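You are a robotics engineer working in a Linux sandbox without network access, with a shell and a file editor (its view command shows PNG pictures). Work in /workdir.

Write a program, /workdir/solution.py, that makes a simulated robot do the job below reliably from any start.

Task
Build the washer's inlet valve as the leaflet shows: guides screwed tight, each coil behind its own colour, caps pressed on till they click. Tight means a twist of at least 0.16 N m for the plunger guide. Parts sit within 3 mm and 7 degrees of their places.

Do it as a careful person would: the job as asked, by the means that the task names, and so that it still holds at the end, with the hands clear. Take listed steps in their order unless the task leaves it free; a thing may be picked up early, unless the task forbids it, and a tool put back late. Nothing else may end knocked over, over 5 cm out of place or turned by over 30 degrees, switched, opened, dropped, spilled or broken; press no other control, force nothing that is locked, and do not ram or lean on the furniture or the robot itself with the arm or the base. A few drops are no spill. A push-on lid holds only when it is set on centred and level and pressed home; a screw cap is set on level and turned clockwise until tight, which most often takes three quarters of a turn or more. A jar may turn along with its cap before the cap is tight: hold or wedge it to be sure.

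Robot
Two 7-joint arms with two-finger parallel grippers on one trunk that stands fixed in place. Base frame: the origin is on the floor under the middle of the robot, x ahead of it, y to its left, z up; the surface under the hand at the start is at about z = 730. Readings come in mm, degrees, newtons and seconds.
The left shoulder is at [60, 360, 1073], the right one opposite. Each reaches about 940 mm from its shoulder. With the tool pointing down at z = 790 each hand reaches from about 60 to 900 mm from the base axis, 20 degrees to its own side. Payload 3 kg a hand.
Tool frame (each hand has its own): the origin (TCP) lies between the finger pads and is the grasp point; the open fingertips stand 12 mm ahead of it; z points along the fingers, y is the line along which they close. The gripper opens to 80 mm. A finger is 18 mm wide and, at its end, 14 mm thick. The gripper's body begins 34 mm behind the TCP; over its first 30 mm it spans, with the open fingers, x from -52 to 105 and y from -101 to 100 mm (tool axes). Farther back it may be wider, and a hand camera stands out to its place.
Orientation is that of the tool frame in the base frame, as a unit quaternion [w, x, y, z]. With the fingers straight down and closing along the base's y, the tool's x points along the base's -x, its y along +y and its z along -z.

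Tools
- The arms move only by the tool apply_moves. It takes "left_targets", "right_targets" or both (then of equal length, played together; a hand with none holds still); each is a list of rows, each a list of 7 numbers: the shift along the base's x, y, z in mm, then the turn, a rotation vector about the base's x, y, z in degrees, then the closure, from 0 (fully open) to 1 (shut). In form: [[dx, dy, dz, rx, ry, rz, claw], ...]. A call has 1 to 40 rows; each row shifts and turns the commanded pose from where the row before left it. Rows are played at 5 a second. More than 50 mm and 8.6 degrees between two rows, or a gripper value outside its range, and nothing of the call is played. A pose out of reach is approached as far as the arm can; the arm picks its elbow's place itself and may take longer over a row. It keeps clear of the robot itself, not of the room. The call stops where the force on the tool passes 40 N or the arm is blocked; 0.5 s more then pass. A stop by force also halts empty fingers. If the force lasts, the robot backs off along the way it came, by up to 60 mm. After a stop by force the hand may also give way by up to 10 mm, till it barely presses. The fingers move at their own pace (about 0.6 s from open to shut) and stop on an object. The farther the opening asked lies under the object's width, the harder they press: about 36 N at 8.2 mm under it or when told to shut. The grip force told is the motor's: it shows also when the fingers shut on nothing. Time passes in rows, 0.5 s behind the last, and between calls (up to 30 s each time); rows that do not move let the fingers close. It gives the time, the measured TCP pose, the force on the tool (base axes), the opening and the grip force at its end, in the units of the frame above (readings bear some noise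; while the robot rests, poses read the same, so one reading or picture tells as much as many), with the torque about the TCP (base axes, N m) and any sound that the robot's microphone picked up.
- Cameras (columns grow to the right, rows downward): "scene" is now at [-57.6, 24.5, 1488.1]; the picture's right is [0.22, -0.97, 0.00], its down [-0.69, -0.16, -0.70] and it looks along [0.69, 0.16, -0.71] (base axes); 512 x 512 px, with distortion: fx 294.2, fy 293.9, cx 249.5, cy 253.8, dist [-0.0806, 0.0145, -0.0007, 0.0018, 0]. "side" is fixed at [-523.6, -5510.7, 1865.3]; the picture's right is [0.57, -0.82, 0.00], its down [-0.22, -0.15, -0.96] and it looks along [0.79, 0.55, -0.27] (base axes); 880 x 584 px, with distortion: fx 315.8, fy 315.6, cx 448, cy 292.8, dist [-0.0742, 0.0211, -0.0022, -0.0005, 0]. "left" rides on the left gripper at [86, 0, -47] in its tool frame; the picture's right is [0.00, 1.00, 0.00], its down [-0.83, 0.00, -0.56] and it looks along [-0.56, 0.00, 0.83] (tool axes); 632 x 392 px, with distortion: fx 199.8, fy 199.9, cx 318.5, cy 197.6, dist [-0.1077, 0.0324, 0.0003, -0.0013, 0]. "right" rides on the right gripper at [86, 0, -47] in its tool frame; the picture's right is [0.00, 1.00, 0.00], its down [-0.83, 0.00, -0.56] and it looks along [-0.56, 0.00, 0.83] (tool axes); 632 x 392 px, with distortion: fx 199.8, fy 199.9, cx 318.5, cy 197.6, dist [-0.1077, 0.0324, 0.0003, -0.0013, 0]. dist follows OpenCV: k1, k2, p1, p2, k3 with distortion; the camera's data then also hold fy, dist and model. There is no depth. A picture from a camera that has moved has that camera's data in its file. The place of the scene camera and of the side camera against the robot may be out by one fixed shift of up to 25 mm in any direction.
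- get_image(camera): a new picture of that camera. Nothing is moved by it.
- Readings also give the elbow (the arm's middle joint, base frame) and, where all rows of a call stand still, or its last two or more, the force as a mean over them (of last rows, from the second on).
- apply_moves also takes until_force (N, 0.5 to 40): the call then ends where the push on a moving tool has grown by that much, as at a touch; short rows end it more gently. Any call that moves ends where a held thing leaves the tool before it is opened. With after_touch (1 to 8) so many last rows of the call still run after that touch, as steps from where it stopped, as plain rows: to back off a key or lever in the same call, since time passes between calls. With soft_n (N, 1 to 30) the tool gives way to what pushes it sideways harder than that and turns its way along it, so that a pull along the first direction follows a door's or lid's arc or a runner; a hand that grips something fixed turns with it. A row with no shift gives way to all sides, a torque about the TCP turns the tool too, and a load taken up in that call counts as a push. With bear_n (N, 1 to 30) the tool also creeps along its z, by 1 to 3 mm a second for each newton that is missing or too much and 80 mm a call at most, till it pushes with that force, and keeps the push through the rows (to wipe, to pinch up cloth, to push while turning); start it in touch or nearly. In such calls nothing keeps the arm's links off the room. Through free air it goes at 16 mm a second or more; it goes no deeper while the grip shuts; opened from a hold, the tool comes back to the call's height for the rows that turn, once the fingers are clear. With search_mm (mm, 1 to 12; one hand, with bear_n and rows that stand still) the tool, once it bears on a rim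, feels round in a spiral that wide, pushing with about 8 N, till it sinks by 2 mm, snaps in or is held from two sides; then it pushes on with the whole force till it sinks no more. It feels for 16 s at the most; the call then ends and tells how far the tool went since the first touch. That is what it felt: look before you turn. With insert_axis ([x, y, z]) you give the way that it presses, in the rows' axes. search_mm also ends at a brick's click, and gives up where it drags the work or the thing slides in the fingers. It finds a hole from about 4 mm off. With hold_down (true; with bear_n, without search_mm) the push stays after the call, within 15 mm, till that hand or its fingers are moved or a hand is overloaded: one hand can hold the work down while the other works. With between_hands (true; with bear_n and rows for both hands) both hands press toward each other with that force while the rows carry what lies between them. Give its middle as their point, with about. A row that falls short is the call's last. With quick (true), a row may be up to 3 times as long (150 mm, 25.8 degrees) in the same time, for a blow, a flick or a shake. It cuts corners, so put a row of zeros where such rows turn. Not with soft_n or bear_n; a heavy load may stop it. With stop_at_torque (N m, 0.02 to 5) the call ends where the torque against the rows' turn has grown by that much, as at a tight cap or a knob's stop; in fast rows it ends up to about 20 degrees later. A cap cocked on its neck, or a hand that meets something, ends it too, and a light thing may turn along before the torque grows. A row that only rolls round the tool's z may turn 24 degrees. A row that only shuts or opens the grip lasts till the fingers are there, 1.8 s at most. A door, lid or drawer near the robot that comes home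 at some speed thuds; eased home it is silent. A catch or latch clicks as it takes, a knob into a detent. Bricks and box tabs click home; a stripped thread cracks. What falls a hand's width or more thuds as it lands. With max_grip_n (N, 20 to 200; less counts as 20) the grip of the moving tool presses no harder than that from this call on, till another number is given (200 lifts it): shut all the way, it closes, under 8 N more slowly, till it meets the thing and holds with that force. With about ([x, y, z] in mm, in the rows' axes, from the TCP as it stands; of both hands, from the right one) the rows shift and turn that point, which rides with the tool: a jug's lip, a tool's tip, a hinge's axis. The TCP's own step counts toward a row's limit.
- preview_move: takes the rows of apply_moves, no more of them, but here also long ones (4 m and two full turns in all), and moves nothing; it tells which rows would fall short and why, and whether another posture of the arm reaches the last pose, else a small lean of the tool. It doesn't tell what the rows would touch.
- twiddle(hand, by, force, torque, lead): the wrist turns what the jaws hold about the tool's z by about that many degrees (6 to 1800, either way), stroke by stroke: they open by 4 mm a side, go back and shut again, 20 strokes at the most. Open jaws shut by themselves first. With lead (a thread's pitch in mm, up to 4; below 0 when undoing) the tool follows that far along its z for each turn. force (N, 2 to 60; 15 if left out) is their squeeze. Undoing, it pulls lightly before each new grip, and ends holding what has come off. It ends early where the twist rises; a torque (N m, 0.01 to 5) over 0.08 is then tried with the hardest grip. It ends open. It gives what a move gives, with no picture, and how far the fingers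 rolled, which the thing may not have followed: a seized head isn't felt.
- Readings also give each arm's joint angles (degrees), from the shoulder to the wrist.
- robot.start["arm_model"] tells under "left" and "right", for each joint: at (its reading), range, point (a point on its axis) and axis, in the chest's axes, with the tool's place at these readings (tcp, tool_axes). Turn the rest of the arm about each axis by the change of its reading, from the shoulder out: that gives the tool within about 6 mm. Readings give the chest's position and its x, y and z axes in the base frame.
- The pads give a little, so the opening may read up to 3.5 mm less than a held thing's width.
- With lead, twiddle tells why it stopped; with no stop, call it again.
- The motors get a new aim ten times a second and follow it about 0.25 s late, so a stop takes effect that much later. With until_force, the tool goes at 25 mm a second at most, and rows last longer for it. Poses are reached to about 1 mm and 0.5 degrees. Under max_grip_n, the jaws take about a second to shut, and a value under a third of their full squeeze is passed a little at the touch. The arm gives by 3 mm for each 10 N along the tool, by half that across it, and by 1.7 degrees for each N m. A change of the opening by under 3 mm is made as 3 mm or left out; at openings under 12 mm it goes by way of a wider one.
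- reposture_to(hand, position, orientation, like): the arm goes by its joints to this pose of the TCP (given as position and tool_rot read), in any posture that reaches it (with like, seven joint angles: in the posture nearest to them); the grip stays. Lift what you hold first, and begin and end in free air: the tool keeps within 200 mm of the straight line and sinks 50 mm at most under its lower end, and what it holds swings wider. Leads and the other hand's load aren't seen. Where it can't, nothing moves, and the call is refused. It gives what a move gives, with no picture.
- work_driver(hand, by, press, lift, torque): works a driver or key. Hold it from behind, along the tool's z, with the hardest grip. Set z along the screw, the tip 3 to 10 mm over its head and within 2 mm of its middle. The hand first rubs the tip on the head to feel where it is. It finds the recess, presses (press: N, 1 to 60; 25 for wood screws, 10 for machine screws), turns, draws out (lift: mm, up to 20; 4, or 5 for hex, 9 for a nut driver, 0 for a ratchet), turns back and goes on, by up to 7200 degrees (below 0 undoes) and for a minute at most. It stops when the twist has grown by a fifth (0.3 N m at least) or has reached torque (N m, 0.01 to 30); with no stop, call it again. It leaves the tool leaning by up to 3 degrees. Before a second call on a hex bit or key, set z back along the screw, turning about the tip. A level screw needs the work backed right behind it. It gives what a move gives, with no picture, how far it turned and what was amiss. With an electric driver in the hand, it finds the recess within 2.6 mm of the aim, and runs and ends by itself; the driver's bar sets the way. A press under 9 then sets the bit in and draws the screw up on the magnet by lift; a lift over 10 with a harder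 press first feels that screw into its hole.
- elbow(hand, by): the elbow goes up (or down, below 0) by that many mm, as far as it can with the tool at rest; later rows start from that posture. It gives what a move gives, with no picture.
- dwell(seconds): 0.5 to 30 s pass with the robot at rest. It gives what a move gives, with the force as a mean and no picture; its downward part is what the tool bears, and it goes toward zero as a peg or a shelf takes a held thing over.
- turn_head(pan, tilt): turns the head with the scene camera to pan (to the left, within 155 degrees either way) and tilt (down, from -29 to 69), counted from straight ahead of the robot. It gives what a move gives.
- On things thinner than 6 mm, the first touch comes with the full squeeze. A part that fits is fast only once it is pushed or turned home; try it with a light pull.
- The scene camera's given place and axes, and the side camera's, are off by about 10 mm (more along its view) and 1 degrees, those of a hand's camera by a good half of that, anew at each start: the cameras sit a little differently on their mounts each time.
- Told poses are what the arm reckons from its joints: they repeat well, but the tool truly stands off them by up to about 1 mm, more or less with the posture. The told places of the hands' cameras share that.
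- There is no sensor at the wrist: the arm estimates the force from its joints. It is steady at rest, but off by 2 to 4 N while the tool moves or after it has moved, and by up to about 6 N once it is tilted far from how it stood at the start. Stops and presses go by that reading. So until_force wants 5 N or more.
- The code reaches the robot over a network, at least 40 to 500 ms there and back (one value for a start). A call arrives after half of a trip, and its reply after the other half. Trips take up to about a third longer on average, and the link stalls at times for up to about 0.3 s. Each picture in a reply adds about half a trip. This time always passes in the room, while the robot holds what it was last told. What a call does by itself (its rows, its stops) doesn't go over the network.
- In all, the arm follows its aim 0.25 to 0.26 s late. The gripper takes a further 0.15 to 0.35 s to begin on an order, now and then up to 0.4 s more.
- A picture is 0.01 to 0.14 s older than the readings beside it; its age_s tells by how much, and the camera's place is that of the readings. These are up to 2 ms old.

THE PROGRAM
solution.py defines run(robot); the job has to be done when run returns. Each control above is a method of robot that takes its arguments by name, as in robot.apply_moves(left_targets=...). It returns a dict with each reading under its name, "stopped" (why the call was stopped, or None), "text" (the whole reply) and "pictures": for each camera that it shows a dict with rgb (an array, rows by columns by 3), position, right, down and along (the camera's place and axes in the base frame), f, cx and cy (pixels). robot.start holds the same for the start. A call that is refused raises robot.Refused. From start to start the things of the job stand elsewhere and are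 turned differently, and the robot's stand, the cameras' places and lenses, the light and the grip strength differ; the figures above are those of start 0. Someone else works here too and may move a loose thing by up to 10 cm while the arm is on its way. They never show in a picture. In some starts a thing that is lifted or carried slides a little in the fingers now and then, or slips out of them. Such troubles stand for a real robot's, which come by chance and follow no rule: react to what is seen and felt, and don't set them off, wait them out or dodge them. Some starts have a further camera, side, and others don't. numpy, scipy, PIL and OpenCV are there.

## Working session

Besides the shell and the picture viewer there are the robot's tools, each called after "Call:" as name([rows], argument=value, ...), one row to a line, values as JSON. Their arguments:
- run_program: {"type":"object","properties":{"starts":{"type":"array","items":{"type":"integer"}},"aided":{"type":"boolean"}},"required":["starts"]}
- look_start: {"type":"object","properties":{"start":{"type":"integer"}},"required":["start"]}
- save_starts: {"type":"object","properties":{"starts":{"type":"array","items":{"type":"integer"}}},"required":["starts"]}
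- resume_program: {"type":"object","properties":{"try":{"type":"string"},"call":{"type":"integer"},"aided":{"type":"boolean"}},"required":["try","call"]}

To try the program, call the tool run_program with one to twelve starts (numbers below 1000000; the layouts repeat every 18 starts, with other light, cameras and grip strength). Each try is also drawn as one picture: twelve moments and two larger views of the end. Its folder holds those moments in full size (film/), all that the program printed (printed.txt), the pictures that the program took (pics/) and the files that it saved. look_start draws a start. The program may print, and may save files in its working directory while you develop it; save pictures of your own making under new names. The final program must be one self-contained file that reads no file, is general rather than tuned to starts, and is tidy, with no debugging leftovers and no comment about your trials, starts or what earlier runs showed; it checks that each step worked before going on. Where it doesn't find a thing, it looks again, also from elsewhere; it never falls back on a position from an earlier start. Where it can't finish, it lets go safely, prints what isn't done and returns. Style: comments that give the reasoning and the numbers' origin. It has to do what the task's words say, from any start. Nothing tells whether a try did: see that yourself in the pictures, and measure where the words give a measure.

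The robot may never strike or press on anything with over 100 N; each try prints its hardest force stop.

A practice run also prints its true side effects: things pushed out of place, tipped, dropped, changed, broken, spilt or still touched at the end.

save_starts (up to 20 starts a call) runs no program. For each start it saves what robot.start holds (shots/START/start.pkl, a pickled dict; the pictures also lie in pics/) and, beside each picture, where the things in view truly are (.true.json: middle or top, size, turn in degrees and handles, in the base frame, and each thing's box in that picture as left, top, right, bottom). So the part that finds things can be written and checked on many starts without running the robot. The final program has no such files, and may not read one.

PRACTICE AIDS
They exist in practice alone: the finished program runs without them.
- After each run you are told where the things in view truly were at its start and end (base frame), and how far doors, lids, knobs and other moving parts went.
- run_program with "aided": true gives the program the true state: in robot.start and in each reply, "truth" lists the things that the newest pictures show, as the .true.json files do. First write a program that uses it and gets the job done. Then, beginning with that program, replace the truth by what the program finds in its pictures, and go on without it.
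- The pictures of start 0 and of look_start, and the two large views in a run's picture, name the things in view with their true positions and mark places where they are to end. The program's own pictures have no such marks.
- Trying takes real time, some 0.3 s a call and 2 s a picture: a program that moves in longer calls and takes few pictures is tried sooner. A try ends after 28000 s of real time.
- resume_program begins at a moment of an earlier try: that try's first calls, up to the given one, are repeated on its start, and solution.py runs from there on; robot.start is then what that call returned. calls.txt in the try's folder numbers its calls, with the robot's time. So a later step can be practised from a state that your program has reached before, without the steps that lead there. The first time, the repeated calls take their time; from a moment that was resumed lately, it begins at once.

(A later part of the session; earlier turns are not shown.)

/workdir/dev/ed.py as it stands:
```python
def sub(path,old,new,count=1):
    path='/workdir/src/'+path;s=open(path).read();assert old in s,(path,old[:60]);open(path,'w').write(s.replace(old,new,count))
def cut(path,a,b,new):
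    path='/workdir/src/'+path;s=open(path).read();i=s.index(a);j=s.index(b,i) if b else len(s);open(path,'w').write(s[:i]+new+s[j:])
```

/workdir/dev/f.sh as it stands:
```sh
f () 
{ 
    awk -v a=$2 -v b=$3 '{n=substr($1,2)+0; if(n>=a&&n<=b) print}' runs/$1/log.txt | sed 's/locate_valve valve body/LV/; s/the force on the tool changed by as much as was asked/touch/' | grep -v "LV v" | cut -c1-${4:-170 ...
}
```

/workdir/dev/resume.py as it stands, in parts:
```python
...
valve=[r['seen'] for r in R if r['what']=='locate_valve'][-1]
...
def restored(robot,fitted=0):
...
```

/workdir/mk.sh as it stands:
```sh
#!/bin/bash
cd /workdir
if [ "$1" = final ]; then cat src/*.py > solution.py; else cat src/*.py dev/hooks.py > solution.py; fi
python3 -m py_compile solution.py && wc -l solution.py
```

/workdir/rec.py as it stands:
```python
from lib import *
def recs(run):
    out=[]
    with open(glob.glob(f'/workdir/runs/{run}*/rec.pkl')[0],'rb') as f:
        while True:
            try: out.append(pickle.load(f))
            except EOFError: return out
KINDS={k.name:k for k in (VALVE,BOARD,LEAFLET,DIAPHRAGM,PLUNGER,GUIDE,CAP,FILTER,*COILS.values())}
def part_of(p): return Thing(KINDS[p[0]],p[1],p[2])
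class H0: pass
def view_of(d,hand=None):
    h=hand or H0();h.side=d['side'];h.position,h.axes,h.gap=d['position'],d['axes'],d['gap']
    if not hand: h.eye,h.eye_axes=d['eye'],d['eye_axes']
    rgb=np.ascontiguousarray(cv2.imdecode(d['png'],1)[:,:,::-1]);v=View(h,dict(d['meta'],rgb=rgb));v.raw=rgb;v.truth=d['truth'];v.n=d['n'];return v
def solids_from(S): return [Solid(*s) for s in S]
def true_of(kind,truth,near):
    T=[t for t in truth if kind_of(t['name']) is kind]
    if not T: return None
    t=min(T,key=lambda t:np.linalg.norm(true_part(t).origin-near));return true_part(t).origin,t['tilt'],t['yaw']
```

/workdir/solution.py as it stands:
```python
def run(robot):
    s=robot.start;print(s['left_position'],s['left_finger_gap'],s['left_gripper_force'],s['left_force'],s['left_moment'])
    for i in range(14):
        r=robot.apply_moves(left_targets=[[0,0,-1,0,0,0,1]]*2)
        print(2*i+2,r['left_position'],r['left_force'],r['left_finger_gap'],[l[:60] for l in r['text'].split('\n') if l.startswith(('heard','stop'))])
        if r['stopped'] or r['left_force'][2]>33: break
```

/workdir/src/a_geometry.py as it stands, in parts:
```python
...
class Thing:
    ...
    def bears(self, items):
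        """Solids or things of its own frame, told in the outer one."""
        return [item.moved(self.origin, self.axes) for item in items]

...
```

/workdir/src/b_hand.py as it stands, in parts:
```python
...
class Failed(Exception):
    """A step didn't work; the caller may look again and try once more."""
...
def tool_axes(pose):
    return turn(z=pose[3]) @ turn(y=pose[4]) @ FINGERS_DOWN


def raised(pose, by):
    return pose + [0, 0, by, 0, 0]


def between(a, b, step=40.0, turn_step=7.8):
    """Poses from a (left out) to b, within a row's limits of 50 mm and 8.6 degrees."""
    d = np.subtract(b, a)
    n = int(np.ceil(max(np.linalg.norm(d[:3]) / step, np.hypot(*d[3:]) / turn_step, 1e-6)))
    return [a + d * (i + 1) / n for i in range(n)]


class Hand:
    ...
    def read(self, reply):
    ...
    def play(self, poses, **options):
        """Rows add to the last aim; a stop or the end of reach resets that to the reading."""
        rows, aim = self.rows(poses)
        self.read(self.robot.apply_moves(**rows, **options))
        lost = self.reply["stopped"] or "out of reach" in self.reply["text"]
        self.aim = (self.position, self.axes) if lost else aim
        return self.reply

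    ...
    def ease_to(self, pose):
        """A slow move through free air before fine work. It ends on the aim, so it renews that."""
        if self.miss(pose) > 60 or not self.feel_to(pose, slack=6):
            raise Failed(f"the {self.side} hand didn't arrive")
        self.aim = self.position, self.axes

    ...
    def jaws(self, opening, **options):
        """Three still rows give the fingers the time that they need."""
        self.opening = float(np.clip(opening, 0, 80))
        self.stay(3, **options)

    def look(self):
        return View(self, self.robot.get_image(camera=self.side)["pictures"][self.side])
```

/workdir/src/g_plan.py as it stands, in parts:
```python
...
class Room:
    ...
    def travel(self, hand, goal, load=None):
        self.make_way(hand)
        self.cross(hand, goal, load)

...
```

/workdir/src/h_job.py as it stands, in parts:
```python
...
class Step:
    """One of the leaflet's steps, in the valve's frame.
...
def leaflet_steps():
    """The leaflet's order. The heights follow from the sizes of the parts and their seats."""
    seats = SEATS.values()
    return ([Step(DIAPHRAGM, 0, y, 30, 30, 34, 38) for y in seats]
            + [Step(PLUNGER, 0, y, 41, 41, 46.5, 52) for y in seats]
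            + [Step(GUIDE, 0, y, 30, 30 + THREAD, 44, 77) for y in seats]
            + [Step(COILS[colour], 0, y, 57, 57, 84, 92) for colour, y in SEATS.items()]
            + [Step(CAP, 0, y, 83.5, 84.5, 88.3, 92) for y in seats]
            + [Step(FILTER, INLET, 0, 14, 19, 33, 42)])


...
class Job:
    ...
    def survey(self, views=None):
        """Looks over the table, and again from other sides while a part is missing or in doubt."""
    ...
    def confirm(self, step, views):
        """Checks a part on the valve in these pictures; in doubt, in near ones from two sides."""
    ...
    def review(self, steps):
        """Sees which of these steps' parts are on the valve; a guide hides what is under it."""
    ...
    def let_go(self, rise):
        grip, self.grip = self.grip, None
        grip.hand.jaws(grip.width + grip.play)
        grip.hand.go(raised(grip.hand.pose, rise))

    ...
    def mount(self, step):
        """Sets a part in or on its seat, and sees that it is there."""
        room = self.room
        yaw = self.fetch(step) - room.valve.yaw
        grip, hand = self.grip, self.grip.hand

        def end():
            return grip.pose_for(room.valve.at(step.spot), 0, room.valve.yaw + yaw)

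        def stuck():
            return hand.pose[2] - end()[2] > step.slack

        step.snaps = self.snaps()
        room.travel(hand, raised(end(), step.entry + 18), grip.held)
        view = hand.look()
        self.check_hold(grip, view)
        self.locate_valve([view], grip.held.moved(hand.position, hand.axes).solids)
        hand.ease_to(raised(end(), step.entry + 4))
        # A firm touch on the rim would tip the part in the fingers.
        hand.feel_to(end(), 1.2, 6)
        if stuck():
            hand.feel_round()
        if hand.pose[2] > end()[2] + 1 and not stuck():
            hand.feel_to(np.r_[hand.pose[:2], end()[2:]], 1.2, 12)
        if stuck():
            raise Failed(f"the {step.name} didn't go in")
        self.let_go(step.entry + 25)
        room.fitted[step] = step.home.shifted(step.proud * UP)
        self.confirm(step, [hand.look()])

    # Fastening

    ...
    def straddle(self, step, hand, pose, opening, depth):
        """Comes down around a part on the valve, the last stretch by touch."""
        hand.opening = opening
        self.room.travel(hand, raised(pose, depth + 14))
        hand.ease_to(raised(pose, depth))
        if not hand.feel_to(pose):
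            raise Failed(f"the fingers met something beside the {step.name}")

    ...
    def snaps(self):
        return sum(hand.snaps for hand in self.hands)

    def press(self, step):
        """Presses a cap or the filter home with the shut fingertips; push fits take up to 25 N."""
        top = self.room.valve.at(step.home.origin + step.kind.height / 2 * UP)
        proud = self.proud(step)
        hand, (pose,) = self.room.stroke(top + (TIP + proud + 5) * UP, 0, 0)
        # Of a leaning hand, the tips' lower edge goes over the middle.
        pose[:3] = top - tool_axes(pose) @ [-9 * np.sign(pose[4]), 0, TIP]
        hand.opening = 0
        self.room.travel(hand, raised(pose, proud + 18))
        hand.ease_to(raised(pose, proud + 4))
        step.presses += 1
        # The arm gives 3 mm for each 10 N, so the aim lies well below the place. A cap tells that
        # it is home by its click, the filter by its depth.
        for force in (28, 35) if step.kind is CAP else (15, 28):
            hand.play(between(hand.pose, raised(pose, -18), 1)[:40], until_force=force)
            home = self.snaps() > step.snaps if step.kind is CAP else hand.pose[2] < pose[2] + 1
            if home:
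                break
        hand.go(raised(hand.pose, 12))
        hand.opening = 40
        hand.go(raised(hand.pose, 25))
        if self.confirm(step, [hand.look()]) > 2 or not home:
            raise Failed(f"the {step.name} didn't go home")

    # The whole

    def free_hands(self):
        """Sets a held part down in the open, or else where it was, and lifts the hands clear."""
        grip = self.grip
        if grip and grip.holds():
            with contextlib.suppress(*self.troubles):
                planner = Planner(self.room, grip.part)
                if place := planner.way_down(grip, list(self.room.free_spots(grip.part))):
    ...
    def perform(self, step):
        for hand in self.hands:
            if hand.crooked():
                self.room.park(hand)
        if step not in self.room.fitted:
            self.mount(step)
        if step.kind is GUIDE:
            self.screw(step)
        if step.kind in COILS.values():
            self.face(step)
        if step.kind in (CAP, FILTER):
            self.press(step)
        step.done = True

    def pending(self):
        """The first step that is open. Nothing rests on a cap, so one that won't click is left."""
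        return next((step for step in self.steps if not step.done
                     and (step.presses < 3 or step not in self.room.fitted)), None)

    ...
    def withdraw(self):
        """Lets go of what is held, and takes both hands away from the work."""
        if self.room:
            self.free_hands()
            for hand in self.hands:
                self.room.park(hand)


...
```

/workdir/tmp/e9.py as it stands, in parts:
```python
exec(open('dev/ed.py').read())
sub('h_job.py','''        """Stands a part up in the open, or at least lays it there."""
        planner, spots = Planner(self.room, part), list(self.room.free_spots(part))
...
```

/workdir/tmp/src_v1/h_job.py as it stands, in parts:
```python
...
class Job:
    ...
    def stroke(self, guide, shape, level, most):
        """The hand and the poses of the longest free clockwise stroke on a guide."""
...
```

```bash
cd /workdir && for d in runs/03[23]_*; do echo == $d; n=$(grep -n "plan filter" $d/log.txt | tail -1 | cut -d: -f1); tail -n +$n $d/log.txt | grep -v "locate_valve\|gauge [^f]" | sed 's/the force on the tool changed by as much as was asked/touch/' | cut -c1-210 | head -12; done; tail -8 runs/040*/solution.py; cat runs/036_start203/printed.txt
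```

```text
== runs/032_start101
[638 1616s] plan filter [-161.1 -242.4   22. ] 1s right [15.  0.] -> [15.  0.] lv 19 c 15.0 skew 0 play 14
[642 1627s]   take filter v2 sc 0.67 moved [-0.1 -0.3 -0.5] 0.0 err [-0.6 -0.7 -0.3] tilt 0/0 head -90/158
[647 1637s]   check_hold_true_[-0.___1.3__0.2] filter v1 sc 0.45 moved [0.  0.  0.5] 0.0 err [ 0.3 -1.3  0.7] tilt 0/0 head -90/158
[649 1643s]    r apply {'until_force': 6} z 813.7 gap 12.0 F [0.4, -0.2, 1.7] M [-0.11, -0.05, 0.15] STOP  15 touch 
[654 1651s]   gauge filter v1 sc 0.63 moved [ 0.  -0.4 -3.3] 0.2 err [-0.8 -1.  -0.3] tilt 0/1 head -90/158
[655 1651s] stroke right [80.  0.] [80.  0.] 1s
[658 1664s]    r apply {'until_force': 15} z 810.1 gap 0.0 F [-0.6, -1.4, 3.1] M [0.02, -0.12, 0.13] STOP  20 touch 
[661 1667s]   gauge filter v1 sc 0.51 moved [ 0.3 -0.1 -9.5] 1.1 err [-0.5 -0.9 -0.1] tilt 1/1 head -90/158
[667 1683s]   gauge filter v3 sc 0.50 moved [ 0.2 -0.1 -9.8] 0.4 err [-0.4 -0.7 -0.5] tilt 0/1 head -90/158
[667 1683s]   terminals -1 err [ 0.1 -0.8  0.7] tilt 0/0 head -91/-89
[667 1683s]   terminals 0 err [ 0.5 -0.9  0.9] tilt 0/0 head -90/-90
[667 1683s]   terminals 0 err [ 0.6 -0.8  0.6] tilt 0/0 head -90/-89
== runs/032_start105
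[483 1085s] plan filter [  74.  -139.1   22. ] 1s right [15.  0.] -> [15.  0.] lv 19 c 15.0 skew 0 play 14
[487 1094s]   take filter v2 sc 0.62 moved [-0.3 -0.1 -0. ] 0.0 err [-0.3 -0.1 -0.1] tilt 0/0 head -90/-88
[492 1103s]   check_hold_true_[-0.4_-0.1_-0.4] filter v1 sc 0.53 moved [0.  0.  0.3] 0.0 err [-0.4 -0.  -0.1] tilt 0/0 head -90/-88
[494 1108s]    r apply {'until_force': 6} z 814.3 gap 11.9 F [1.1, -0.1, 1.6] M [0.03, -0.15, 0.33] STOP  14 touch 
[495 1110s]    r apply {'until_force': 6} z 813.9 gap 11.9 F [0.8, 0.0, 1.8] M [0.02, -0.16, 0.32] STOP  4 touch 
[496 1115s]    r apply {'bear_n': 8, 'search_mm': 4, 'insert_axis': [0, 0, -1]} z 794.7 gap 11.9 F [0.4, -1.5, 2.8] M [0.05, 0.12, 0.25] STOP  5 it sank and bears again, or is held from two sides ['the right to
[500 1119s]   gauge filter v1 sc 0.57 moved [-0.1 -0.2 -9. ] 0.4 err [-0.7 -0.8  0.3] tilt 0/0 head -89/-87
[501 1119s] stroke right [80.  0.] [80.  0.] 1s
[504 1129s]    r apply {'until_force': 15} z 810.0 gap 0.0 F [-0.5, -0.8, 2.6] M [-0.11, -0.21, 0.2] STOP  14 touch 
[507 1132s]   gauge filter v1 sc 0.55 moved [ 0.3 -0.  -9.5] 0.8 err [-0.7 -0.4 -0.4] tilt 1/0 head -89/-87
[513 1146s]   gauge filter v3 sc 0.57 moved [ 0.4  0.1 -9.7] 0.6 err [-0.5 -0.6 -0.2] tilt 1/0 head -89/-87
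[513 1146s]   terminals -2 err [-0.6 -0.2  0.7] tilt 0/0 head -92/-91
== runs/032_start93
[461 1082s] plan filter [-216.8 -224.    22. ] 1s right [15.  0.] -> [15.  0.] lv 19 c 15.0 skew 0 play 14
[465 1092s]   take filter v2 sc 0.68 moved [-0.6  0.3  0.3] 0.0 err [-0.1  0.2  0.3] tilt 0/0 head -90/86
[470 1102s]   check_hold_true_[_0.__-0.6__0.4] filter v1 sc 0.42 moved [0.  0.  1.1] 0.0 err [-0.1  0.6  1.4] tilt 0/0 head -90/86
[476 1114s]   gauge filter v1 sc 0.67 moved [-0.1  0.2 -2.7] 1.1 err [-0.3 -0.5  0.8] tilt 1/0 head -89/86
[477 1114s] stroke right [80.  0.] [80.  0.] 1s
[480 1126s]    r apply {'until_force': 15} z 810.7 gap 0.0 F [0.0, -0.9, -0.7] M [-0.06, -0.13, -0.06] STOP  19 touch 
[483 1128s]   gauge filter v1 sc 0.49 moved [ 0.1 -0.2 -8.8] 0.9 err [-0.2 -0.8  0.8] tilt 1/1 head -89/86
[489 1143s]   gauge filter v3 sc 0.58 moved [ 0.6  0.3 -8.5] 0.2 err [ 0.2 -0.3  0.9] tilt 0/1 head -89/86
[489 1143s]   terminals 0 err [ 0.4 -0.3  1.2] tilt 0/0 head -90/-91
[489 1143s]   terminals 2 err [0.7 0.2 1.4] tilt 0/0 head -88/-88
[489 1143s]   terminals 0 err [0.2 0.7 1.1] tilt 0/0 head -90/-90
[492 1156s] PRINT The valve is built.
== runs/032_start95
[510 1269s] plan filter [-150.1   -2.    22. ] 1s right [45.  0.] -> [15.  0.] lv 19 c 15.0 skew 0 play 14
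[514 1281s]   take filter v2 sc 0.74 moved [ 0.2  0.3 -0.2] 0.0 err [ 0.1  0.2 -0.2] tilt 0/0 head -90/17
[519 1290s]   check_hold_true_[_0.3_-0.1_-0.4] filter v1 sc 0.48 moved [0. 0. 1.] 0.0 err [0.3 0.1 0.6] tilt 0/0 head -119/-13
[521 1295s]    r apply {'until_force': 6} z 819.8 gap 11.8 F [-0.9, 1.6, 1.9] M [-0.15, -0.42, -0.04] STOP  9 touch 
[522 1298s]    r apply {'until_force': 6} z 815.9 gap 11.8 F [1.0, 0.2, 1.5] M [0.01, -0.22, -0.01] STOP  7 touch 
[523 1299s]    r apply {'until_force': 6} z 815.7 gap 12.2 F [0.4, -0.3, 1.3] M [0.08, -0.24, -0.01] STOP  5 touch 
[524 1304s]    r apply {'bear_n': 8, 'search_mm': 4, 'insert_axis': [0, 0, -1]} z 809.0 gap 12.2 F [-1.3, -0.5, 0.9] M [0.15, -0.25, -0.17] STOP  5 it sank and bears again, or is held from two sides ['the right
[529 1312s]   gauge filter v1 sc 0.61 moved [-0.1  0.3  3. ] 0.8 err [-1.4  0.4  1.4] tilt 1/3 head -90/-15
[530 1312s] stroke right [80.  0.] [80.  0.] 1s
[533 1325s]    r apply {'until_force': 15} z 815.5 gap 0.0 F [-3.2, 1.0, -0.4] M [-0.01, -0.54, -0.11] STOP  23 touch 
[534 1330s]    r apply {'until_force': 28} z 810.9 gap 0.0 F [-0.6, 0.6, 4.7] M [0.23, -0.44, -0.08] STOP  21 touch 
[537 1333s]   gauge filter v1 sc 0.62 moved [ 0.1 -0.  -8.5] 0.8 err [-0.  -0.2  1. ] tilt 1/2 head -90/-15
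== runs/032_start97
[511 1188s] plan filter [-239.2 -218.4   22. ] 1s right [15.  0.] -> [15.  0.] lv 19 c 15.0 skew 0 play 14
[515 1198s]   take filter v2 sc 0.64 moved [ 0.4 -0.6 -0.3] 0.0 err [-0.1 -0.1 -0.6] tilt 0/0 head -90/59
[520 1208s]   check_hold_true_[-0.3_-0.3_-0.9] filter v1 sc 0.48 moved [0. 0. 1.] 0.0 err [-0.4  0.2  0.2] tilt 0/1 head -90/59
[522 1214s]    r apply {'until_force': 6} z 812.1 gap 12.1 F [2.1, 1.5, 2.6] M [-0.14, 0.19, 0.15] STOP  15 touch 
[523 1215s]    r apply {'until_force': 6} z 812.1 gap 12.1 F [2.9, 1.0, 2.9] M [-0.18, 0.12, 0.13] STOP  4 touch 
[527 1222s]   gauge filter v1 sc 0.60 moved [ 0.1 -0.4 -0.2] 1.1 err [-0.4 -0.6  1.1] tilt 1/1 head -90/59
[528 1222s] stroke right [80.  0.] [80.  0.] 1s
[531 1232s]    r apply {'until_force': 15} z 814.8 gap 0.0 F [1.2, 1.1, 2.5] M [-0.21, 0.16, 0.1] STOP  14 touch 
[532 1236s]    r apply {'until_force': 28} z 810.3 gap 0.0 F [0.9, 1.1, 4.0] M [-0.08, 0.21, 0.14] STOP  17 touch 
[535 1239s]   gauge filter v1 sc 0.55 moved [ 0.1 -0.1 -8.9] 0.9 err [-0.6 -0.6  0.4] tilt 1/1 head -90/59
[541 1253s]   gauge filter v3 sc 0.59 moved [ 0.2  0.  -9.3] 1.0 err [-0.2 -0.3 -0.1] tilt 1/1 head -90/59
[541 1253s]   terminals -2 err [-0.4 -0.2  1. ] tilt 0/0 head -92/-91
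== runs/033_start102
[577 1268s] plan filter [  43.2 -216.9   22. ] 0s right [15.  0.] -> [15.  0.] lv 19 c 15.0 skew 0 play 14
[581 1278s]   take filter v2 sc 0.65 moved [-0.1  0.7  0.1] 0.0 err [ 0.1  1.2 -0.6] tilt 0/0 head -90/-86
[586 1288s]   check_hold_true_[_0.1_-0.9_-0.2] filter v1 sc 0.49 moved [0.  0.  0.7] 0.0 err [-0.1  0.9  0.5] tilt 0/1 head -90/-85
[588 1294s]    r apply {'until_force': 6} z 814.7 gap 12.3 F [0.5, 2.0, -1.0] M [-0.24, -0.09, 0.17] STOP  14 touch 
[589 1295s]    r apply {'until_force': 6} z 813.0 gap 12.3 F [-0.8, 1.5, -2.0] M [-0.22, -0.19, 0.15] STOP  6 touch 
[590 1297s]    r apply {'until_force': 6} z 812.9 gap 12.3 F [-0.8, 1.3, -0.7] M [-0.19, -0.27, 0.15] STOP  6 touch 
[594 1304s]   gauge filter v1 sc 0.63 moved [-0.1  0.2  0.3] 0.5 err [-0.8  1.4 -1.1] tilt 1/0 head -90/-86
[595 1304s] stroke right [72.  0.] [72.  0.] 1s
[598 1314s]    r apply {'until_force': 15} z 814.4 gap 0.0 F [0.2, 0.6, 1.8] M [-0.1, 0.06, 0.16] STOP  18 touch 
[599 1318s]    r apply {'until_force': 28} z 810.0 gap 0.0 F [-1.3, 0.5, 3.5] M [-0.08, 0.0, 0.13] STOP  14 the force on the tool passed its limit at 43 N (the readings are from after the stop) 
[602 1320s]   gauge filter v1 sc 0.53 moved [ 0.2 -0.  -9.2] 1.0 err [-0.8  1.6 -0.4] tilt 1/1 head -90/-85
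[608 1334s]   gauge filter v3 sc 0.62 moved [ 0.4  0.1 -9.7] 1.2 err [-0.6  1.2 -0.7] tilt 1/1 head -90/-85
== runs/033_start103
[534 1194s] plan filter [-182.1 -300.    22. ] 1s right [0. 0.] -> [15.  0.] lv 19 c 15.0 skew 0 play 14
[538 1204s]   take filter v2 sc 0.72 moved [ 0.3 -0.1 -0.1] 0.0 err [ 0.6  0.1 -0.2] tilt 0/0 head -90/0
[543 1213s]   check_hold_true_[_0.7_-0.4_-0.3] filter v1 sc 0.45 moved [0. 0. 1.] 0.0 err [0.6 0.5 0.7] tilt 0/1 head -75/15
[545 1218s]    r apply {'until_force': 6} z 816.1 gap 12.1 F [-2.4, -0.1, 1.5] M [0.34, -0.43, 0.08] STOP  12 touch 
[546 1220s]    r apply {'until_force': 6} z 815.1 gap 12.1 F [0.2, -1.0, 0.1] M [0.39, -0.07, 0.04] STOP  5 touch 
[547 1221s]    r apply {'until_force': 6} z 814.4 gap 12.1 F [0.3, 0.2, 0.8] M [0.28, -0.13, 0.06] STOP  5 touch 
[548 1225s]    r apply {'bear_n': 8, 'search_mm': 4, 'insert_axis': [0, 0, -1]} z 807.3 gap 12.1 F [0.8, -0.3, 3.1] M [0.25, -0.2, -0.09] STOP  5 it sank and bears again, or is held from two sides ['the right t
[553 1231s]   gauge filter v1 sc 0.61 moved [-0.1  0.1  1.5] 0.7 err [-0.7 -0.2  0.1] tilt 1/1 head -90/15
[554 1231s] stroke right [80.  0.] [80.  0.] 1s
[557 1243s]    r apply {'until_force': 15} z 814.9 gap 0.0 F [0.6, 0.2, 1.4] M [0.21, 0.12, 0.3] STOP  20 touch 
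[558 1247s]    r apply {'until_force': 28} z 810.6 gap 0.0 F [-2.2, -0.3, 3.8] M [-0.09, -0.24, 0.04] STOP  20 touch 
[561 1250s]   gauge filter v1 sc 0.62 moved [ 0.3 -0.1 -9. ] 1.0 err [ 0.5 -0.5  0.4] tilt 1/1 head -90/15
== runs/033_start106
[590 1299s] plan filter [-220.    36.2   22. ] 1s right [60.  0.] -> [15.  0.] lv 19 c 15.0 skew 0 play 14
[594 1309s]   take filter v2 sc 0.63 moved [ 0.  -0.1  0.1] 0.0 err [ 0.1 -0.1  0.1] tilt 0/0 head -90/-167
[599 1318s]   check_hold_true_[_0.5_-0.1_-0.2] filter v1 sc 0.49 moved [0.  0.  0.5] 0.0 err [0.5 0.3 0.3] tilt 0/0 head -135/149
[604 1328s]   gauge filter v1 sc 0.69 moved [-0.2  0.2 -3.6] 0.1 err [-0.2  0.3 -0.5] tilt 0/1 head -90/148
[605 1328s] stroke right [88.  0.] [88.  0.] 2s
[608 1339s]    r apply {'until_force': 15} z 810.1 gap 0.0 F [1.0, 1.5, 1.6] M [-0.36, 0.09, 0.19] STOP  18 touch 
[611 1341s]   gauge filter v1 sc 0.58 moved [ 0.3 -0.1 -9. ] 0.7 err [ 0.1 -1.3  0.2] tilt 1/0 head -90/148
[617 1356s]   gauge filter v3 sc 0.55 moved [ 0.1  0.2 -9.9] 0.5 err [ 0.3 -0.4 -0.7] tilt 1/0 head -90/148
[621 1370s]    r repos {'hand': 'right', 'position': [560.0, -570.0, 950.0], 'orientation': [0, 0, 1, 0], 'like': [-20, 10, -2, 125, 1, 45, -23]} z 950.1 gap 40.0 F [1.2, 1.4, 1.5] M [-0.22, 0.1, 0.08]  
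[621 1370s] PRINT The valve is built.
[621 1370s] end
== runs/033_start107
[486 1191s] plan filter [  53.3 -253.2   22. ] 0s right [0. 0.] -> [15.  0.] lv 19 c 15.0 skew 0 play 14
[490 1200s]   take filter v2 sc 0.69 moved [-0.1  0.3 -0.2] 0.0 err [ 0.1 -0.4  0. ] tilt 0/0 head -90/118
[495 1211s]   check_hold_true_[_0.1_-0.1_-0.1] filter v1 sc 0.41 moved [0.  0.  1.6] 0.0 err [0.1 0.2 1.6] tilt 0/0 head -75/133
[497 1217s]    r apply {'until_force': 6} z 813.7 gap 12.2 F [0.1, -0.3, 0.7] M [0.14, -0.05, 0.15] STOP  14 touch 
[498 1219s]    r apply {'until_force': 6} z 811.7 gap 12.2 F [0.1, -0.3, 0.2] M [0.14, -0.01, 0.2] STOP  6 touch 
[499 1221s]    r apply {'until_force': 6} z 811.0 gap 12.2 F [-0.1, -0.4, 0.9] M [0.09, 0.0, 0.19] STOP  5 touch 
[503 1228s]   gauge filter v1 sc 0.64 moved [-0.   0.  -0.4] 0.5 err [-0.7 -0.8  0.2] tilt 1/0 head -90/134
[504 1228s] stroke right [72.  0.] [72.  0.] 1s
[507 1239s]    r apply {'until_force': 15} z 815.1 gap 0.0 F [-1.5, -0.8, 1.3] M [0.19, 0.01, 0.27] STOP  18 touch 
[508 1242s]    r apply {'until_force': 28} z 810.4 gap 9.9 F [-1.4, -0.5, 2.1] M [0.02, 0.13, 0.2] STOP  12 the force on the tool passed its limit at 40 N (the readings are from after the stop) 
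[511 1246s]   gauge filter v1 sc 0.62 moved [ 0.1  0.  -8.8] 0.5 err [ 0.5 -0.9  0.7] tilt 1/1 head -91/134
[517 1261s]   gauge filter v3 sc 0.61 moved [ 0.1  0.1 -9.4] 0.8 err [ 0.5 -0.6 -0.1] tilt 1/1 head -91/134
def show(r): print(r['left_position'],r['left_force'],r['left_moment'],[l[:110] for l in r['text'].split('\n') if l.startswith(('heard','stop'))])
def run(robot):
    show(robot.apply_moves(left_targets=[[0,0,-1,0,0,0,1]]*24,until_force=28))
filter at the inlet: the filter at the inlet didn't go home
The valve is built.
```

```bash
cd /workdir && cp -r src tmp/src_v6 && python3 - <<'EOF'
exec(open('dev/ed.py').read())
sub('h_job.py','Step(FILTER, INLET, 0, 14, 19, 33, 42)','Step(FILTER, INLET, 0, 14, 14, 33, 42)')
sub('h_job.py','''            raise Failed(f"the {step.name} didn't go in")
        self.let_go(step.entry + 25)
''','''            raise Failed(f"the {step.name} didn't go in")
        if step.kind in (CAP, FILTER):
            # Best pushed while it is held: the pads slip, which damps the jolt as it gives way.
            self.push(step, hand, end(), 28)
        self.let_go(step.entry + 25)
''')
cut('h_job.py','    def press(self, step):','    # The whole','''    def push(self, step, hand, home, force):
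        """Pushes on a cap or the filter, and tells whether it is home; push fits take up to 25 N.

        A cap tells that by its click, the filter by its depth. The arm gives 3 mm for each 10 N,
        so the aim lies well below the place; the push is then taken back.
        """
        hand.play(between(hand.pose, raised(home, -18), 1)[:40], until_force=force)
        hand.play([hand.pose] * 2)
        return self.snaps() > step.snaps if step.kind is CAP else hand.pose[2] < home[2] + 1

    def press(self, step):
        """Presses with the shut fingertips, which can't slip and so feel the true depth."""
        top = self.room.valve.at(step.home.origin + step.kind.height / 2 * UP)
        proud = self.proud(step)
        hand, (pose,) = self.room.stroke(top + (TIP + proud + 5) * UP, 0, 0)
        # Of a leaning hand, the tips' lower edge goes over the middle.
        pose[:3] = top - tool_axes(pose) @ [-9 * np.sign(pose[4]), 0, TIP]
        hand.opening = 0
        self.room.travel(hand, raised(pose, proud + 18))
        hand.ease_to(raised(pose, proud + 4))
        step.presses += 1
        home = any(self.push(step, hand, pose, force) for force in (15, 28, 35))
        hand.go(raised(hand.pose, 12))
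        hand.opening = 40
        hand.go(raised(hand.pose, 25))
        if self.confirm(step, [hand.look()]) > 2 or not home:
            raise Failed(f"the {step.name} didn't go home")

''')
sub('h_job.py','''        if step.kind in (CAP, FILTER):
            self.press(step)
        step.done = True
''','''        if step.kind is FILTER or step.kind is CAP and self.snaps() == step.snaps:
            self.press(step)
        step.done = True
        if step is self.steps[-1]:
            # Pressing may turn a coil on its guide, so they are all checked once more.
            for other in self.steps:
                other.done &= other.kind not in COILS.values()
''')
EOF
cat > dev/x_push.py <<'EOF'
def experiment(robot):
    job=restored(robot,12);room=job.room
    def loop():
        while (step:=job.pending()):
            log('STEP',step.name)
            job.perform(step)
            if step is job.steps[-1]:
                s=job.steps[9];top=s.kind.cylinders[0][2];radius=17.7
                coil,=room.valve.bears([s.home]);point=coil.at((top+TIP-7)*UP)
                hand,run=room.stroke(point,2*radius+10,24)
                job.straddle(s,hand,run[0],2*radius+10,16);hand.jaws(0,max_grip_n=20)
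                log('INJECT twist')
                hand.go(np.r_[run[0][:3],run[0][3]-14,run[0][4]]);hand.jaws(2*radius+10);hand.go(raised(hand.pose,40))
    job.free_hands();job.survey()
    loop();job.review(job.steps);job.withdraw()
EOF
export PYTHONPATH=$PYTHONPATH:tmp:.; python3 dev/resume.py 033_start102 503 dev/x_push.py; . dev/f.sh; f 033_start102 495 512
```

```text
1944 solution.py
[503 1140s]   gauge yellow coil v3 sc 0.67 moved [-0.3  0.1  0.5] 1.2 err [-0.6  1.5  0.6] tilt 1/0 head -89/-92
[503 1140s]   terminals -2 err [-0.6  1.6  0.7] tilt 0/0 head -92/-92
[505 1140s] plan cap [ -95.6 -159.9    6.5] 1s right [15. -6.] -> [30. -6.] lv 6 c 11.0 skew 0 play 14
[509 1150s]   take cap v2 sc 0.70 moved [-0.4  0.5  0.5] 0.0 err [0.1 0.9 0.3] tilt 0/0 head -90/-90
```

```bash
cd /workdir && sed -i '/job.free_hands();job.survey()/d' dev/x_push.py && export PYTHONPATH=$PYTHONPATH:tmp:. && python3 dev/resume.py 033_start102 503 dev/x_push.py
```

```text
1944 solution.py
```

Call:
resume_program(try="033_start102", call=502, aided=true)

```text
start 102: the program ran to its end; ended at 1422 s after 141 calls; force stops 0; side effects: none; picture: runs/043_start102/film.png
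truly, at the start (base frame, mm): diaphragm middle [559.0, 20.0, 751.0], turned -49.0 degrees; plunger middle [769.0, 296.0, 758.0], turned 49.0 degrees; red coil middle [732.0, -285.0, 753.0], turned -90.0 degrees; diaphragm middle [542.0, -68.0, 751.0], turned -136.0 degrees; plunger middle [593.0, -77.0, 758.0], turned 4.0 degrees; blue coil middle [562.0, -190.0, 753.0], turned -90.0 degrees; diaphragm middle [577.0, 277.0, 751.0], turned 79.0 degrees; plunger middle [793.0, 137.0, 758.0], turned 36.0 degrees; yellow coil middle [724.0, -213.0, 753.0], turned -128.0 degrees; inlet filter middle [784.0, -237.0, 762.0], turned -86.0 degrees; plunger guide middle [740.0, 150.0, 771.0], turned -90.0 degrees; coil cap middle [645.0, -180.0, 746.0], turned -90.0 degrees; plunger guide middle [755.0, 230.0, 771.0], turned -90.0 degrees; coil cap middle [645.0, -242.0, 746.0], turned -90.0 degrees; plunger guide middle [640.0, 265.0, 771.0], turned -90.0 degrees; coil cap middle [639.0, -284.0, 746.0], turned -176.0 degrees
truly, at the end (base frame, mm): diaphragm middle [741.0, 45.0, 781.0], turned -48.0 degrees; plunger middle [741.0, -82.0, 799.0], turned -162.0 degrees; red coil middle [744.0, 44.0, 810.0], turned -89.0 degrees; diaphragm middle [741.0, -19.0, 781.0], turned -121.0 degrees; plunger middle [740.0, -19.0, 799.0], turned 20.0 degrees; blue coil middle [743.0, -19.0, 810.0], turned -91.0 degrees; diaphragm middle [741.0, -83.0, 781.0], turned 65.0 degrees; yellow coil middle [744.0, -84.0, 810.0], turned -92.0 degrees; inlet filter middle [683.0, -19.0, 776.0], turned -86.0 degrees; plunger guide middle [741.0, 45.0, 801.0], turned -99.0 degrees; coil cap middle [741.0, 45.0, 830.0], turned -75.0 degrees; plunger guide middle [741.0, -19.0, 801.0],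 turned -91.0 degrees; coil cap middle [741.0, -19.0, 830.0], turned -104.0 degrees; plunger guide middle [741.0, -83.0, 801.0], turned -105.0 degrees; coil cap middle [741.0, -83.0, 830.0], turned -177.0 degrees
```

```bash
cd /workdir && . dev/f.sh; f 043_start102 0 999 200 | grep -v "gauge\|stroke"
```

```text
[0 0s] STEP cap at the red seat
[2 0s] plan cap [ -95.6 -159.9    6.5] 1s right [15. -6.] -> [30. -6.] lv 6 c 11.0 skew 0 play 14
[6 1149s]   take cap v2 sc 0.70 moved [-0.5  0.7  0.6] 0.0 err [-0.   1.2  0.4] tilt 0/0 head -90/-90
[11 1158s]   check_hold_true_[_0.1_-1.5_-0.9] cap v1 sc 0.49 moved [0.  0.  0.7] 0.0 err [-0.5  1.4 -0.2] tilt 0/1 head -75/-75
[14 1168s]    r apply {'until_force': 28} z 835.7 gap 22.8 F [-2.8, -2.1, 1.7] M [-0.04, 0.22, 0.17] STOP  19 touch ['heard: snap']
[18 1171s] STEP cap at the blue seat
[20 1171s] plan cap [ -95.3 -221.7    6.5] 0s right [45.  0.] -> [30.  0.] lv 6 c 11.5 skew 0 play 14
[24 1180s]   take cap v2 sc 0.72 moved [-1.1 -0.1  1. ] 0.0 err [-0.4  0.5  0.7] tilt 0/0 head -90/-90
[29 1190s]   check_hold_true_[-0.8_-1.8_-0.6] cap v1 sc 0.45 moved [0.  0.  1.3] 0.0 err [-1.6  1.2  0.6] tilt 0/0 head -105/-105
[31 1194s]    r apply {'until_force': 6} z 842.9 gap 22.8 F [-2.3, 1.8, 1.0] M [-0.25, -0.29, 0.14] STOP  8 touch 
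[33 1200s]    r apply {'until_force': 28} z 834.9 gap 23.1 F [-2.6, -0.8, 3.8] M [0.09, -0.36, 0.18] STOP  19 touch ['heard: snap']
[37 1204s] STEP cap at the yellow seat
[39 1204s] plan cap [-101.2 -263.9    6.5] 0s right [15.  0.] -> [15.  0.] lv 6 c 11.5 skew 0 play 14
[43 1213s]   take cap v2 sc 0.75 moved [-0.7  0.5  1. ] 0.0 err [0.1 0.9 0.7] tilt 0/0 head -90/-176
[48 1222s]   check_hold_true_[-0.2_-1.7_-0.7] cap v1 sc 0.46 moved [0.  0.  0.9] 0.0 err [-0.6  1.6  0.2] tilt 0/0 head -90/-176
[50 1227s]    r apply {'until_force': 6} z 841.7 gap 23.1 F [-0.7, 1.0, -1.3] M [-0.16, -0.14, 0.04] STOP  11 touch 
[52 1233s]    r apply {'until_force': 28} z 834.8 gap 22.8 F [-2.1, 1.9, 1.6] M [-0.18, -0.23, 0.23] STOP  19 touch ['heard: snap']
[56 1237s] STEP filter at the inlet
[58 1237s] plan filter [  43.2 -216.9   22. ] 1s right [15.  0.] -> [15.  0.] lv 22 c 12.0 skew 0 play 14
[62 1246s]   take filter v2 sc 0.65 moved [-0.2  0.7  0.4] 0.0 err [-0.1  1.1 -0.3] tilt 0/0 head -90/-86
[67 1256s]   check_hold_true_[-0.1_-1.4_-0.4] filter v1 sc 0.50 moved [0.  0.  0.8] 0.0 err [-0.5  1.3  0.4] tilt 0/0 head -90/-86
[69 1261s]    r apply {'until_force': 6} z 814.6 gap 12.0 F [-0.5, 1.5, 0.0] M [-0.17, -0.18, 0.15] STOP  16 touch 
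[70 1263s]    r apply {'until_force': 6} z 814.5 gap 12.0 F [-0.5, 1.1, 0.8] M [-0.18, -0.21, 0.14] STOP  5 touch 
[72 1272s]    r apply {'until_force': 28} z 796.3 gap 12.0 F [-0.7, 0.3, 3.5] M [-0.21, 0.08, 0.15] STOP  22 touch 
[80 1286s]    r apply {'until_force': 15} z 809.7 gap 0.0 F [0.6, 2.5, 0.4] M [-0.26, 0.15, 0.18] STOP  16 touch 
[89 1299s] INJECT twist
[92 1302s] STEP red coil at the red seat
[100 1318s]   terminals -11 err [-0.4  1.5  0.8] tilt 0/0 head -101/-102
[116 1350s]   terminals 1 err [-1.   1.9  0.7] tilt 0/0 head -89/-89
[116 1350s] STEP blue coil at the blue seat
[124 1371s]   terminals 0 err [-0.5  1.4  1.3] tilt 0/0 head -90/-91
[124 1371s] STEP yellow coil at the yellow seat
[132 1392s]   terminals -1 err [-0.9  1.6  0.8] tilt 0/0 head -91/-92
[141 1422s] end
```

```bash
cd /workdir && ./mk.sh final && awk 'length>100' solution.py | wc -l && cp solution.py tmp/final_2.py && diff tmp/final_1.py tmp/final_2.py; python3 -m pyflakes solution.py 2>&1 | head
```

```text
1807 solution.py
0
1322c1322
<             + [Step(FILTER, INLET, 0, 14, 19, 33, 42)])
---
>             + [Step(FILTER, INLET, 0, 14, 14, 33, 42)])
1590a1591,1593
>         if step.kind in (CAP, FILTER):
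>             # Best pushed while it is held: the pads slip, which damps the jolt as it gives way.
>             self.push(step, hand, end(), 28)
1696a1700,1709
>     def push(self, step, hand, home, force):
>         """Pushes on a cap or the filter, and tells whether it is home; push fits take up to 25 N.
> 
>         A cap tells that by its click, the filter by its depth. The arm gives 3 mm for each 10 N,
>         so the aim lies well below the place; the push is then taken back.
>         """
>         hand.play(between(hand.pose, raised(home, -18), 1)[:40], until_force=force)
>         hand.play([hand.pose] * 2)
>         return self.snaps() > step.snaps if step.kind is CAP else hand.pose[2] < home[2] + 1
> 
1698c1711
<         """Presses a cap or the filter home with the shut fingertips; push fits take up to 25 N."""
---
>         """Presses with the shut fingertips, which can't slip and so feel the true depth."""
1708,1714c1721
<         # The arm gives 3 mm for each 10 N, so the aim lies well below the place. A cap tells that
<         # it is home by its click, the filter by its depth.
<         for force in (28, 35) if step.kind is CAP else (15, 28):
<             hand.play(between(hand.pose, raised(pose, -18), 1)[:40], until_force=force)
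<             home = self.snaps() > step.snaps if step.kind is CAP else hand.pose[2] < pose[2] + 1
<             if home:
<                 break
---
>         home = any(self.push(step, hand, pose, force) for force in (15, 28, 35))
1750c1757
<         if step.kind in (CAP, FILTER):
---
>         if step.kind is FILTER or step.kind is CAP and self.snaps() == step.snaps:
1752a1760,1763
>         if step is self.steps[-1]:
>             # Pressing may turn a coil on its guide, so they are all checked once more.
>             for other in self.steps:
>                 other.done &= other.kind not in COILS.values()
python3.13: No module named pyflakes
```

Call:
run_program(starts=[300,302,303,305,307])

```text
start 300: the program ran to its end; ended at 1198 s after 548 calls; force stops 0; side effects: none; picture: runs/044_start300/film.png
truly, at the start (base frame, mm): diaphragm middle [559.0, 20.0, 751.0], turned -49.0 degrees; plunger middle [769.0, 296.0, 758.0], turned 49.0 degrees; red coil middle [733.0, -285.0, 753.0], turned -90.0 degrees; diaphragm middle [542.0, -68.0, 751.0], turned -136.0 degrees; plunger middle [593.0, -77.0, 758.0], turned 4.0 degrees; blue coil middle [563.0, -190.0, 753.0], turned -90.0 degrees; diaphragm middle [577.0, 277.0, 751.0], turned 79.0 degrees; plunger middle [793.0, 137.0, 758.0], turned 36.0 degrees; yellow coil middle [724.0, -213.0, 753.0], turned -128.0 degrees; inlet filter middle [784.0, -237.0, 762.0], turned -86.0 degrees; plunger guide middle [740.0, 150.0, 771.0], turned -90.0 degrees; coil cap middle [645.0, -180.0, 746.0], turned -90.0 degrees; plunger guide middle [755.0, 230.0, 771.0], turned -90.0 degrees; coil cap middle [645.0, -242.0, 746.0], turned -90.0 degrees; plunger guide middle [640.0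, 265.0, 771.0], turned -90.0 degrees; coil cap middle [639.0, -284.0, 746.0], turned -176.0 degrees
truly, at the end (base frame, mm): red coil middle [742.0, 44.0, 810.0], turned -92.0 degrees; blue coil middle [742.0, -19.0, 810.0], turned -91.0 degrees; yellow coil middle [742.0, -84.0, 810.0], turned -90.0 degrees; inlet filter middle [683.0, -20.0, 776.0], turned -86.0 degrees; plunger guide middle [740.0, 44.0, 801.0], turned -91.0 degrees; coil cap middle [740.0, 44.0, 830.0], turned -75.0 degrees; plunger guide middle [740.0, -20.0, 801.0], turned -92.0 degrees; coil cap middle [740.0, -20.0, 830.0], turned -106.0 degrees; plunger guide middle [740.0, -84.0, 801.0], turned -106.0 degrees; coil cap middle [740.0, -84.0, 830.0], turned -159.0 degrees
red coil at the red seat: the right hand was stopped on its way
The valve is built.

start 302: the program ran to its end; ended at 1573 s after 642 calls; force stops 0; side effects: none; picture: runs/044_start302/film.png
truly, at the start (base frame, mm): diaphragm middle [527.0, 45.0, 751.0], turned -47.0 degrees; plunger middle [521.0, -149.0, 758.0], turned 1.0 degrees; red coil middle [732.0, -285.0, 753.0], turned -90.0 degrees; diaphragm middle [625.0, 322.0, 745.0], turned -27.0 degrees; plunger middle [564.0, 36.0, 758.0], turned 3.0 degrees; blue coil middle [562.0, -190.0, 753.0], turned -90.0 degrees; diaphragm middle [540.0, -41.0, 751.0], turned 42.0 degrees; plunger middle [495.0, 248.0, 748.0], turned -142.0 degrees; yellow coil middle [737.0, -200.0, 753.0], turned -90.0 degrees; inlet filter middle [616.0, -105.0, 762.0], turned -120.0 degrees; plunger guide middle [740.0, 150.0, 771.0], turned -90.0 degrees; coil cap middle [631.0, -201.0, 746.0], turned 103.0 degrees; plunger guide middle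 [734.0, 226.0, 760.0], turned 138.0 degrees; coil cap middle [645.0, -242.0, 746.0], turned -90.0 degrees; plunger guide middle [640.0, 265.0, 771.0], turned -90.0 degrees; coil cap middle [645.0, -304.0, 746.0], turned -90.0 degrees
truly, at the end (base frame, mm): diaphragm middle [741.0, 44.0, 781.0], turned -47.0 degrees; plunger middle [741.0, -19.0, 799.0], turned -1.0 degrees; red coil middle [743.0, 44.0, 810.0], turned -91.0 degrees; diaphragm middle [741.0, -84.0, 781.0], turned -31.0 degrees; plunger middle [741.0, 44.0, 799.0], turned 3.0 degrees; blue coil middle [744.0, -19.0, 810.0], turned -90.0 degrees; diaphragm middle [741.0, -20.0, 781.0], turned 57.0 degrees; plunger middle [741.0, -84.0, 799.0], turned 171.0 degrees; yellow coil middle [743.0, -84.0, 810.0], turned -90.0 degrees; inlet filter middle [683.0, -20.0, 776.0], turned -134.0 degrees; plunger guide middle [741.0, 44.0, 801.0], turned -91.0 degrees; coil cap middle [741.0, 44.0, 830.0], turned 89.0 degrees; plunger guide middle [741.0, -84.0, 801.0], turned 51.0 degrees; coil cap middle [741.0, -20.0, 830.0], turned -89.0 degrees; plunger guide middle [741.0, -20.0, 801.0], turned -92.0 degrees; coil cap middle [741.0, -84.0, 830.0], turned -75.0 degrees
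plunger at the yellow seat: the right hand was stopped on its way
The valve is built.

start 303: the program ran to its end; ended at 1365 s after 535 calls; force stops 0; side effects: none; picture: runs/044_start303/film.png
truly, at the start (base frame, mm): diaphragm middle [472.0, 42.0, 751.0], turned -79.0 degrees; plunger middle [682.0, 284.0, 758.0], turned 107.0 degrees; red coil middle [682.0, -285.0, 753.0], turned -90.0 degrees; diaphragm middle [528.0, -51.0, 751.0], turned -90.0 degrees; plunger middle [505.0, 10.0, 758.0], turned 104.0 degrees; blue coil middle [512.0, -190.0, 753.0], turned -90.0 degrees; diaphragm middle [475.0, 339.0, 741.0], turned 165.0 degrees; plunger middle [560.0, -94.0, 758.0], turned 16.0 degrees; yellow coil middle [687.0, -200.0, 753.0], turned -90.0 degrees; inlet filter middle [765.0, -159.0, 762.0], turned -88.0 degrees; plunger guide middle [690.0, 150.0, 771.0], turned -90.0 degrees; coil cap middle [595.0, -180.0, 746.0], turned -90.0 degrees; plunger guide middle [705.0, 230.0, 771.0], turned -90.0 degrees; coil cap middle [595.0, -242.0, 746.0], turned -90.0 degrees; plunger guide middle [571.0, 250.0, 760.0], turned -179.0 degrees; coil cap middle [595.0, -323.0, 746.0], turned -118.0 degrees
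truly, at the end (base frame, mm): diaphragm middle [691.0, -20.0, 781.0], turned -79.0 degrees; plunger middle [690.0, -84.0, 799.0], turned 108.0 degrees; red coil middle [694.0, 44.0, 810.0], turned -90.0 degrees; diaphragm middle [691.0, 44.0, 781.0], turned -75.0 degrees; plunger middle [692.0, 44.0, 799.0], turned 118.0 degrees; blue coil middle [694.0, -21.0, 810.0], turned -90.0 degrees; diaphragm middle [691.0, -84.0, 781.0], turned 168.0 degrees; plunger middle [691.0, -21.0, 799.0], turned 15.0 degrees; yellow coil middle [694.0, -84.0, 810.0], turned -90.0 degrees; inlet filter middle [633.0, -20.0, 776.0], turned -88.0 degrees; plunger guide middle [691.0, 44.0, 801.0], turned -91.0 degrees; coil cap middle [691.0, 44.0, 830.0], turned -74.0 degrees; plunger guide middle [691.0, -20.0, 801.0], turned -105.0 degrees; coil cap middle [691.0, -20.0, 830.0], turned -89.0 degrees; plunger guide middle [691.0, -84.0, 801.0], turned -109.0 degrees; coil cap middle [691.0, -84.0, 830.0], turned -102.0 degrees
The valve is built.

start 305: the program ran to its end; ended at 1326 s after 494 calls; force stops 0; side effects: none; picture: runs/044_start305/film.png
truly, at the start (base frame, mm): diaphragm middle [690.0, 194.0, 751.0], turned 7.0 degrees; plunger middle [780.0, 270.0, 758.0], turned -141.0 degrees; red coil middle [732.0, -285.0, 753.0], turned -90.0 degrees; diaphragm middle [808.0, 171.0, 751.0], turned 98.0 degrees; plunger middle [487.0, 224.0, 748.0], turned 106.0 degrees; blue coil middle [593.0, -185.0, 753.0], turned -42.0 degrees; diaphragm middle [593.0, 29.0, 751.0], turned 4.0 degrees; plunger middle [833.0, -40.0, 758.0], turned -55.0 degrees; yellow coil middle [737.0, -200.0, 753.0], turned -90.0 degrees; inlet filter middle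 [794.0, -273.0, 762.0], turned 118.0 degrees; plunger guide middle [740.0, 150.0, 771.0], turned -90.0 degrees; coil cap middle [661.0, -170.0, 746.0], turned -47.0 degrees; plunger guide middle [755.0, 230.0, 771.0], turned -90.0 degrees; coil cap middle [645.0, -242.0, 746.0], turned -90.0 degrees; plunger guide middle [640.0, 265.0, 771.0], turned -90.0 degrees; coil cap middle [645.0, -304.0, 746.0], turned -90.0 degrees
truly, at the end (base frame, mm): red coil middle [743.0, 45.0, 810.0], turned -91.0 degrees; blue coil middle [744.0, -20.0, 810.0], turned -91.0 degrees; yellow coil middle [743.0, -84.0, 810.0], turned -91.0 degrees; inlet filter middle [683.0, -20.0, 776.0], turned 134.0 degrees; plunger guide middle [741.0, 44.0, 801.0], turned -92.0 degrees; coil cap middle [741.0, 44.0, 830.0], turned -30.0 degrees; plunger guide middle [741.0, -20.0, 801.0], turned -91.0 degrees; coil cap middle [741.0, -20.0, 830.0], turned -89.0 degrees; plunger guide middle [741.0, -84.0, 801.0], turned -106.0 degrees; coil cap middle [741.0, -84.0, 830.0], turned -74.0 degrees
The valve is built.

start 307: the program ran to its end; ended at 1352 s after 557 calls; force stops 0; side effects: none; picture: runs/044_start307/film.png
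truly, at the start (base frame, mm): diaphragm middle [529.0, 283.0, 741.0], turned -36.0 degrees; plunger middle [888.0, 361.0, 758.0], turned 54.0 degrees; red coil middle [782.0, -185.0, 753.0], turned -90.0 degrees; diaphragm middle [749.0, 333.0, 751.0], turned -96.0 degrees; plunger middle [722.0, 233.0, 758.0], turned -109.0 degrees; blue coil middle [633.0, -109.0, 753.0], turned -142.0 degrees; diaphragm middle [861.0, 268.0, 751.0], turned 82.0 degrees; plunger middle [554.0, 24.0, 758.0], turned 173.0 degrees; yellow coil middle [787.0, -100.0, 753.0], turned -90.0 degrees; inlet filter middle [578.0, 80.0, 762.0], turned 133.0 degrees; plunger guide middle [790.0, 250.0, 771.0], turned -90.0 degrees; coil cap middle [712.0, -94.0, 746.0], turned 76.0 degrees; plunger guide middle [805.0, 330.0, 771.0], turned -90.0 degrees; coil cap middle [695.0, -142.0, 746.0], turned -90.0 degrees; plunger guide middle [690.0, 365.0, 771.0], turned -90.0 degrees; coil cap middle [712.0, -184.0, 746.0], turned 76.0 degrees
truly, at the end (base frame, mm): red coil middle [794.0, 144.0, 810.0], turned -93.0 degrees; blue coil middle [793.0, 80.0, 810.0], turned -91.0 degrees; yellow coil middle [793.0, 15.0, 810.0], turned -91.0 degrees; inlet filter middle [733.0, 80.0, 776.0], turned 149.0 degrees; plunger guide middle [791.0, 144.0, 801.0], turned -91.0 degrees; coil cap middle [791.0, 144.0, 830.0], turned 91.0 degrees; plunger guide middle [790.0, 80.0, 801.0], turned -105.0 degrees; coil cap middle [790.0, 80.0, 830.0], turned -75.0 degrees; plunger guide middle [790.0, 16.0, 801.0], turned -120.0 degrees; coil cap middle [790.0, 16.0, 830.0], turned 75.0 degrees
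The valve is built.
```

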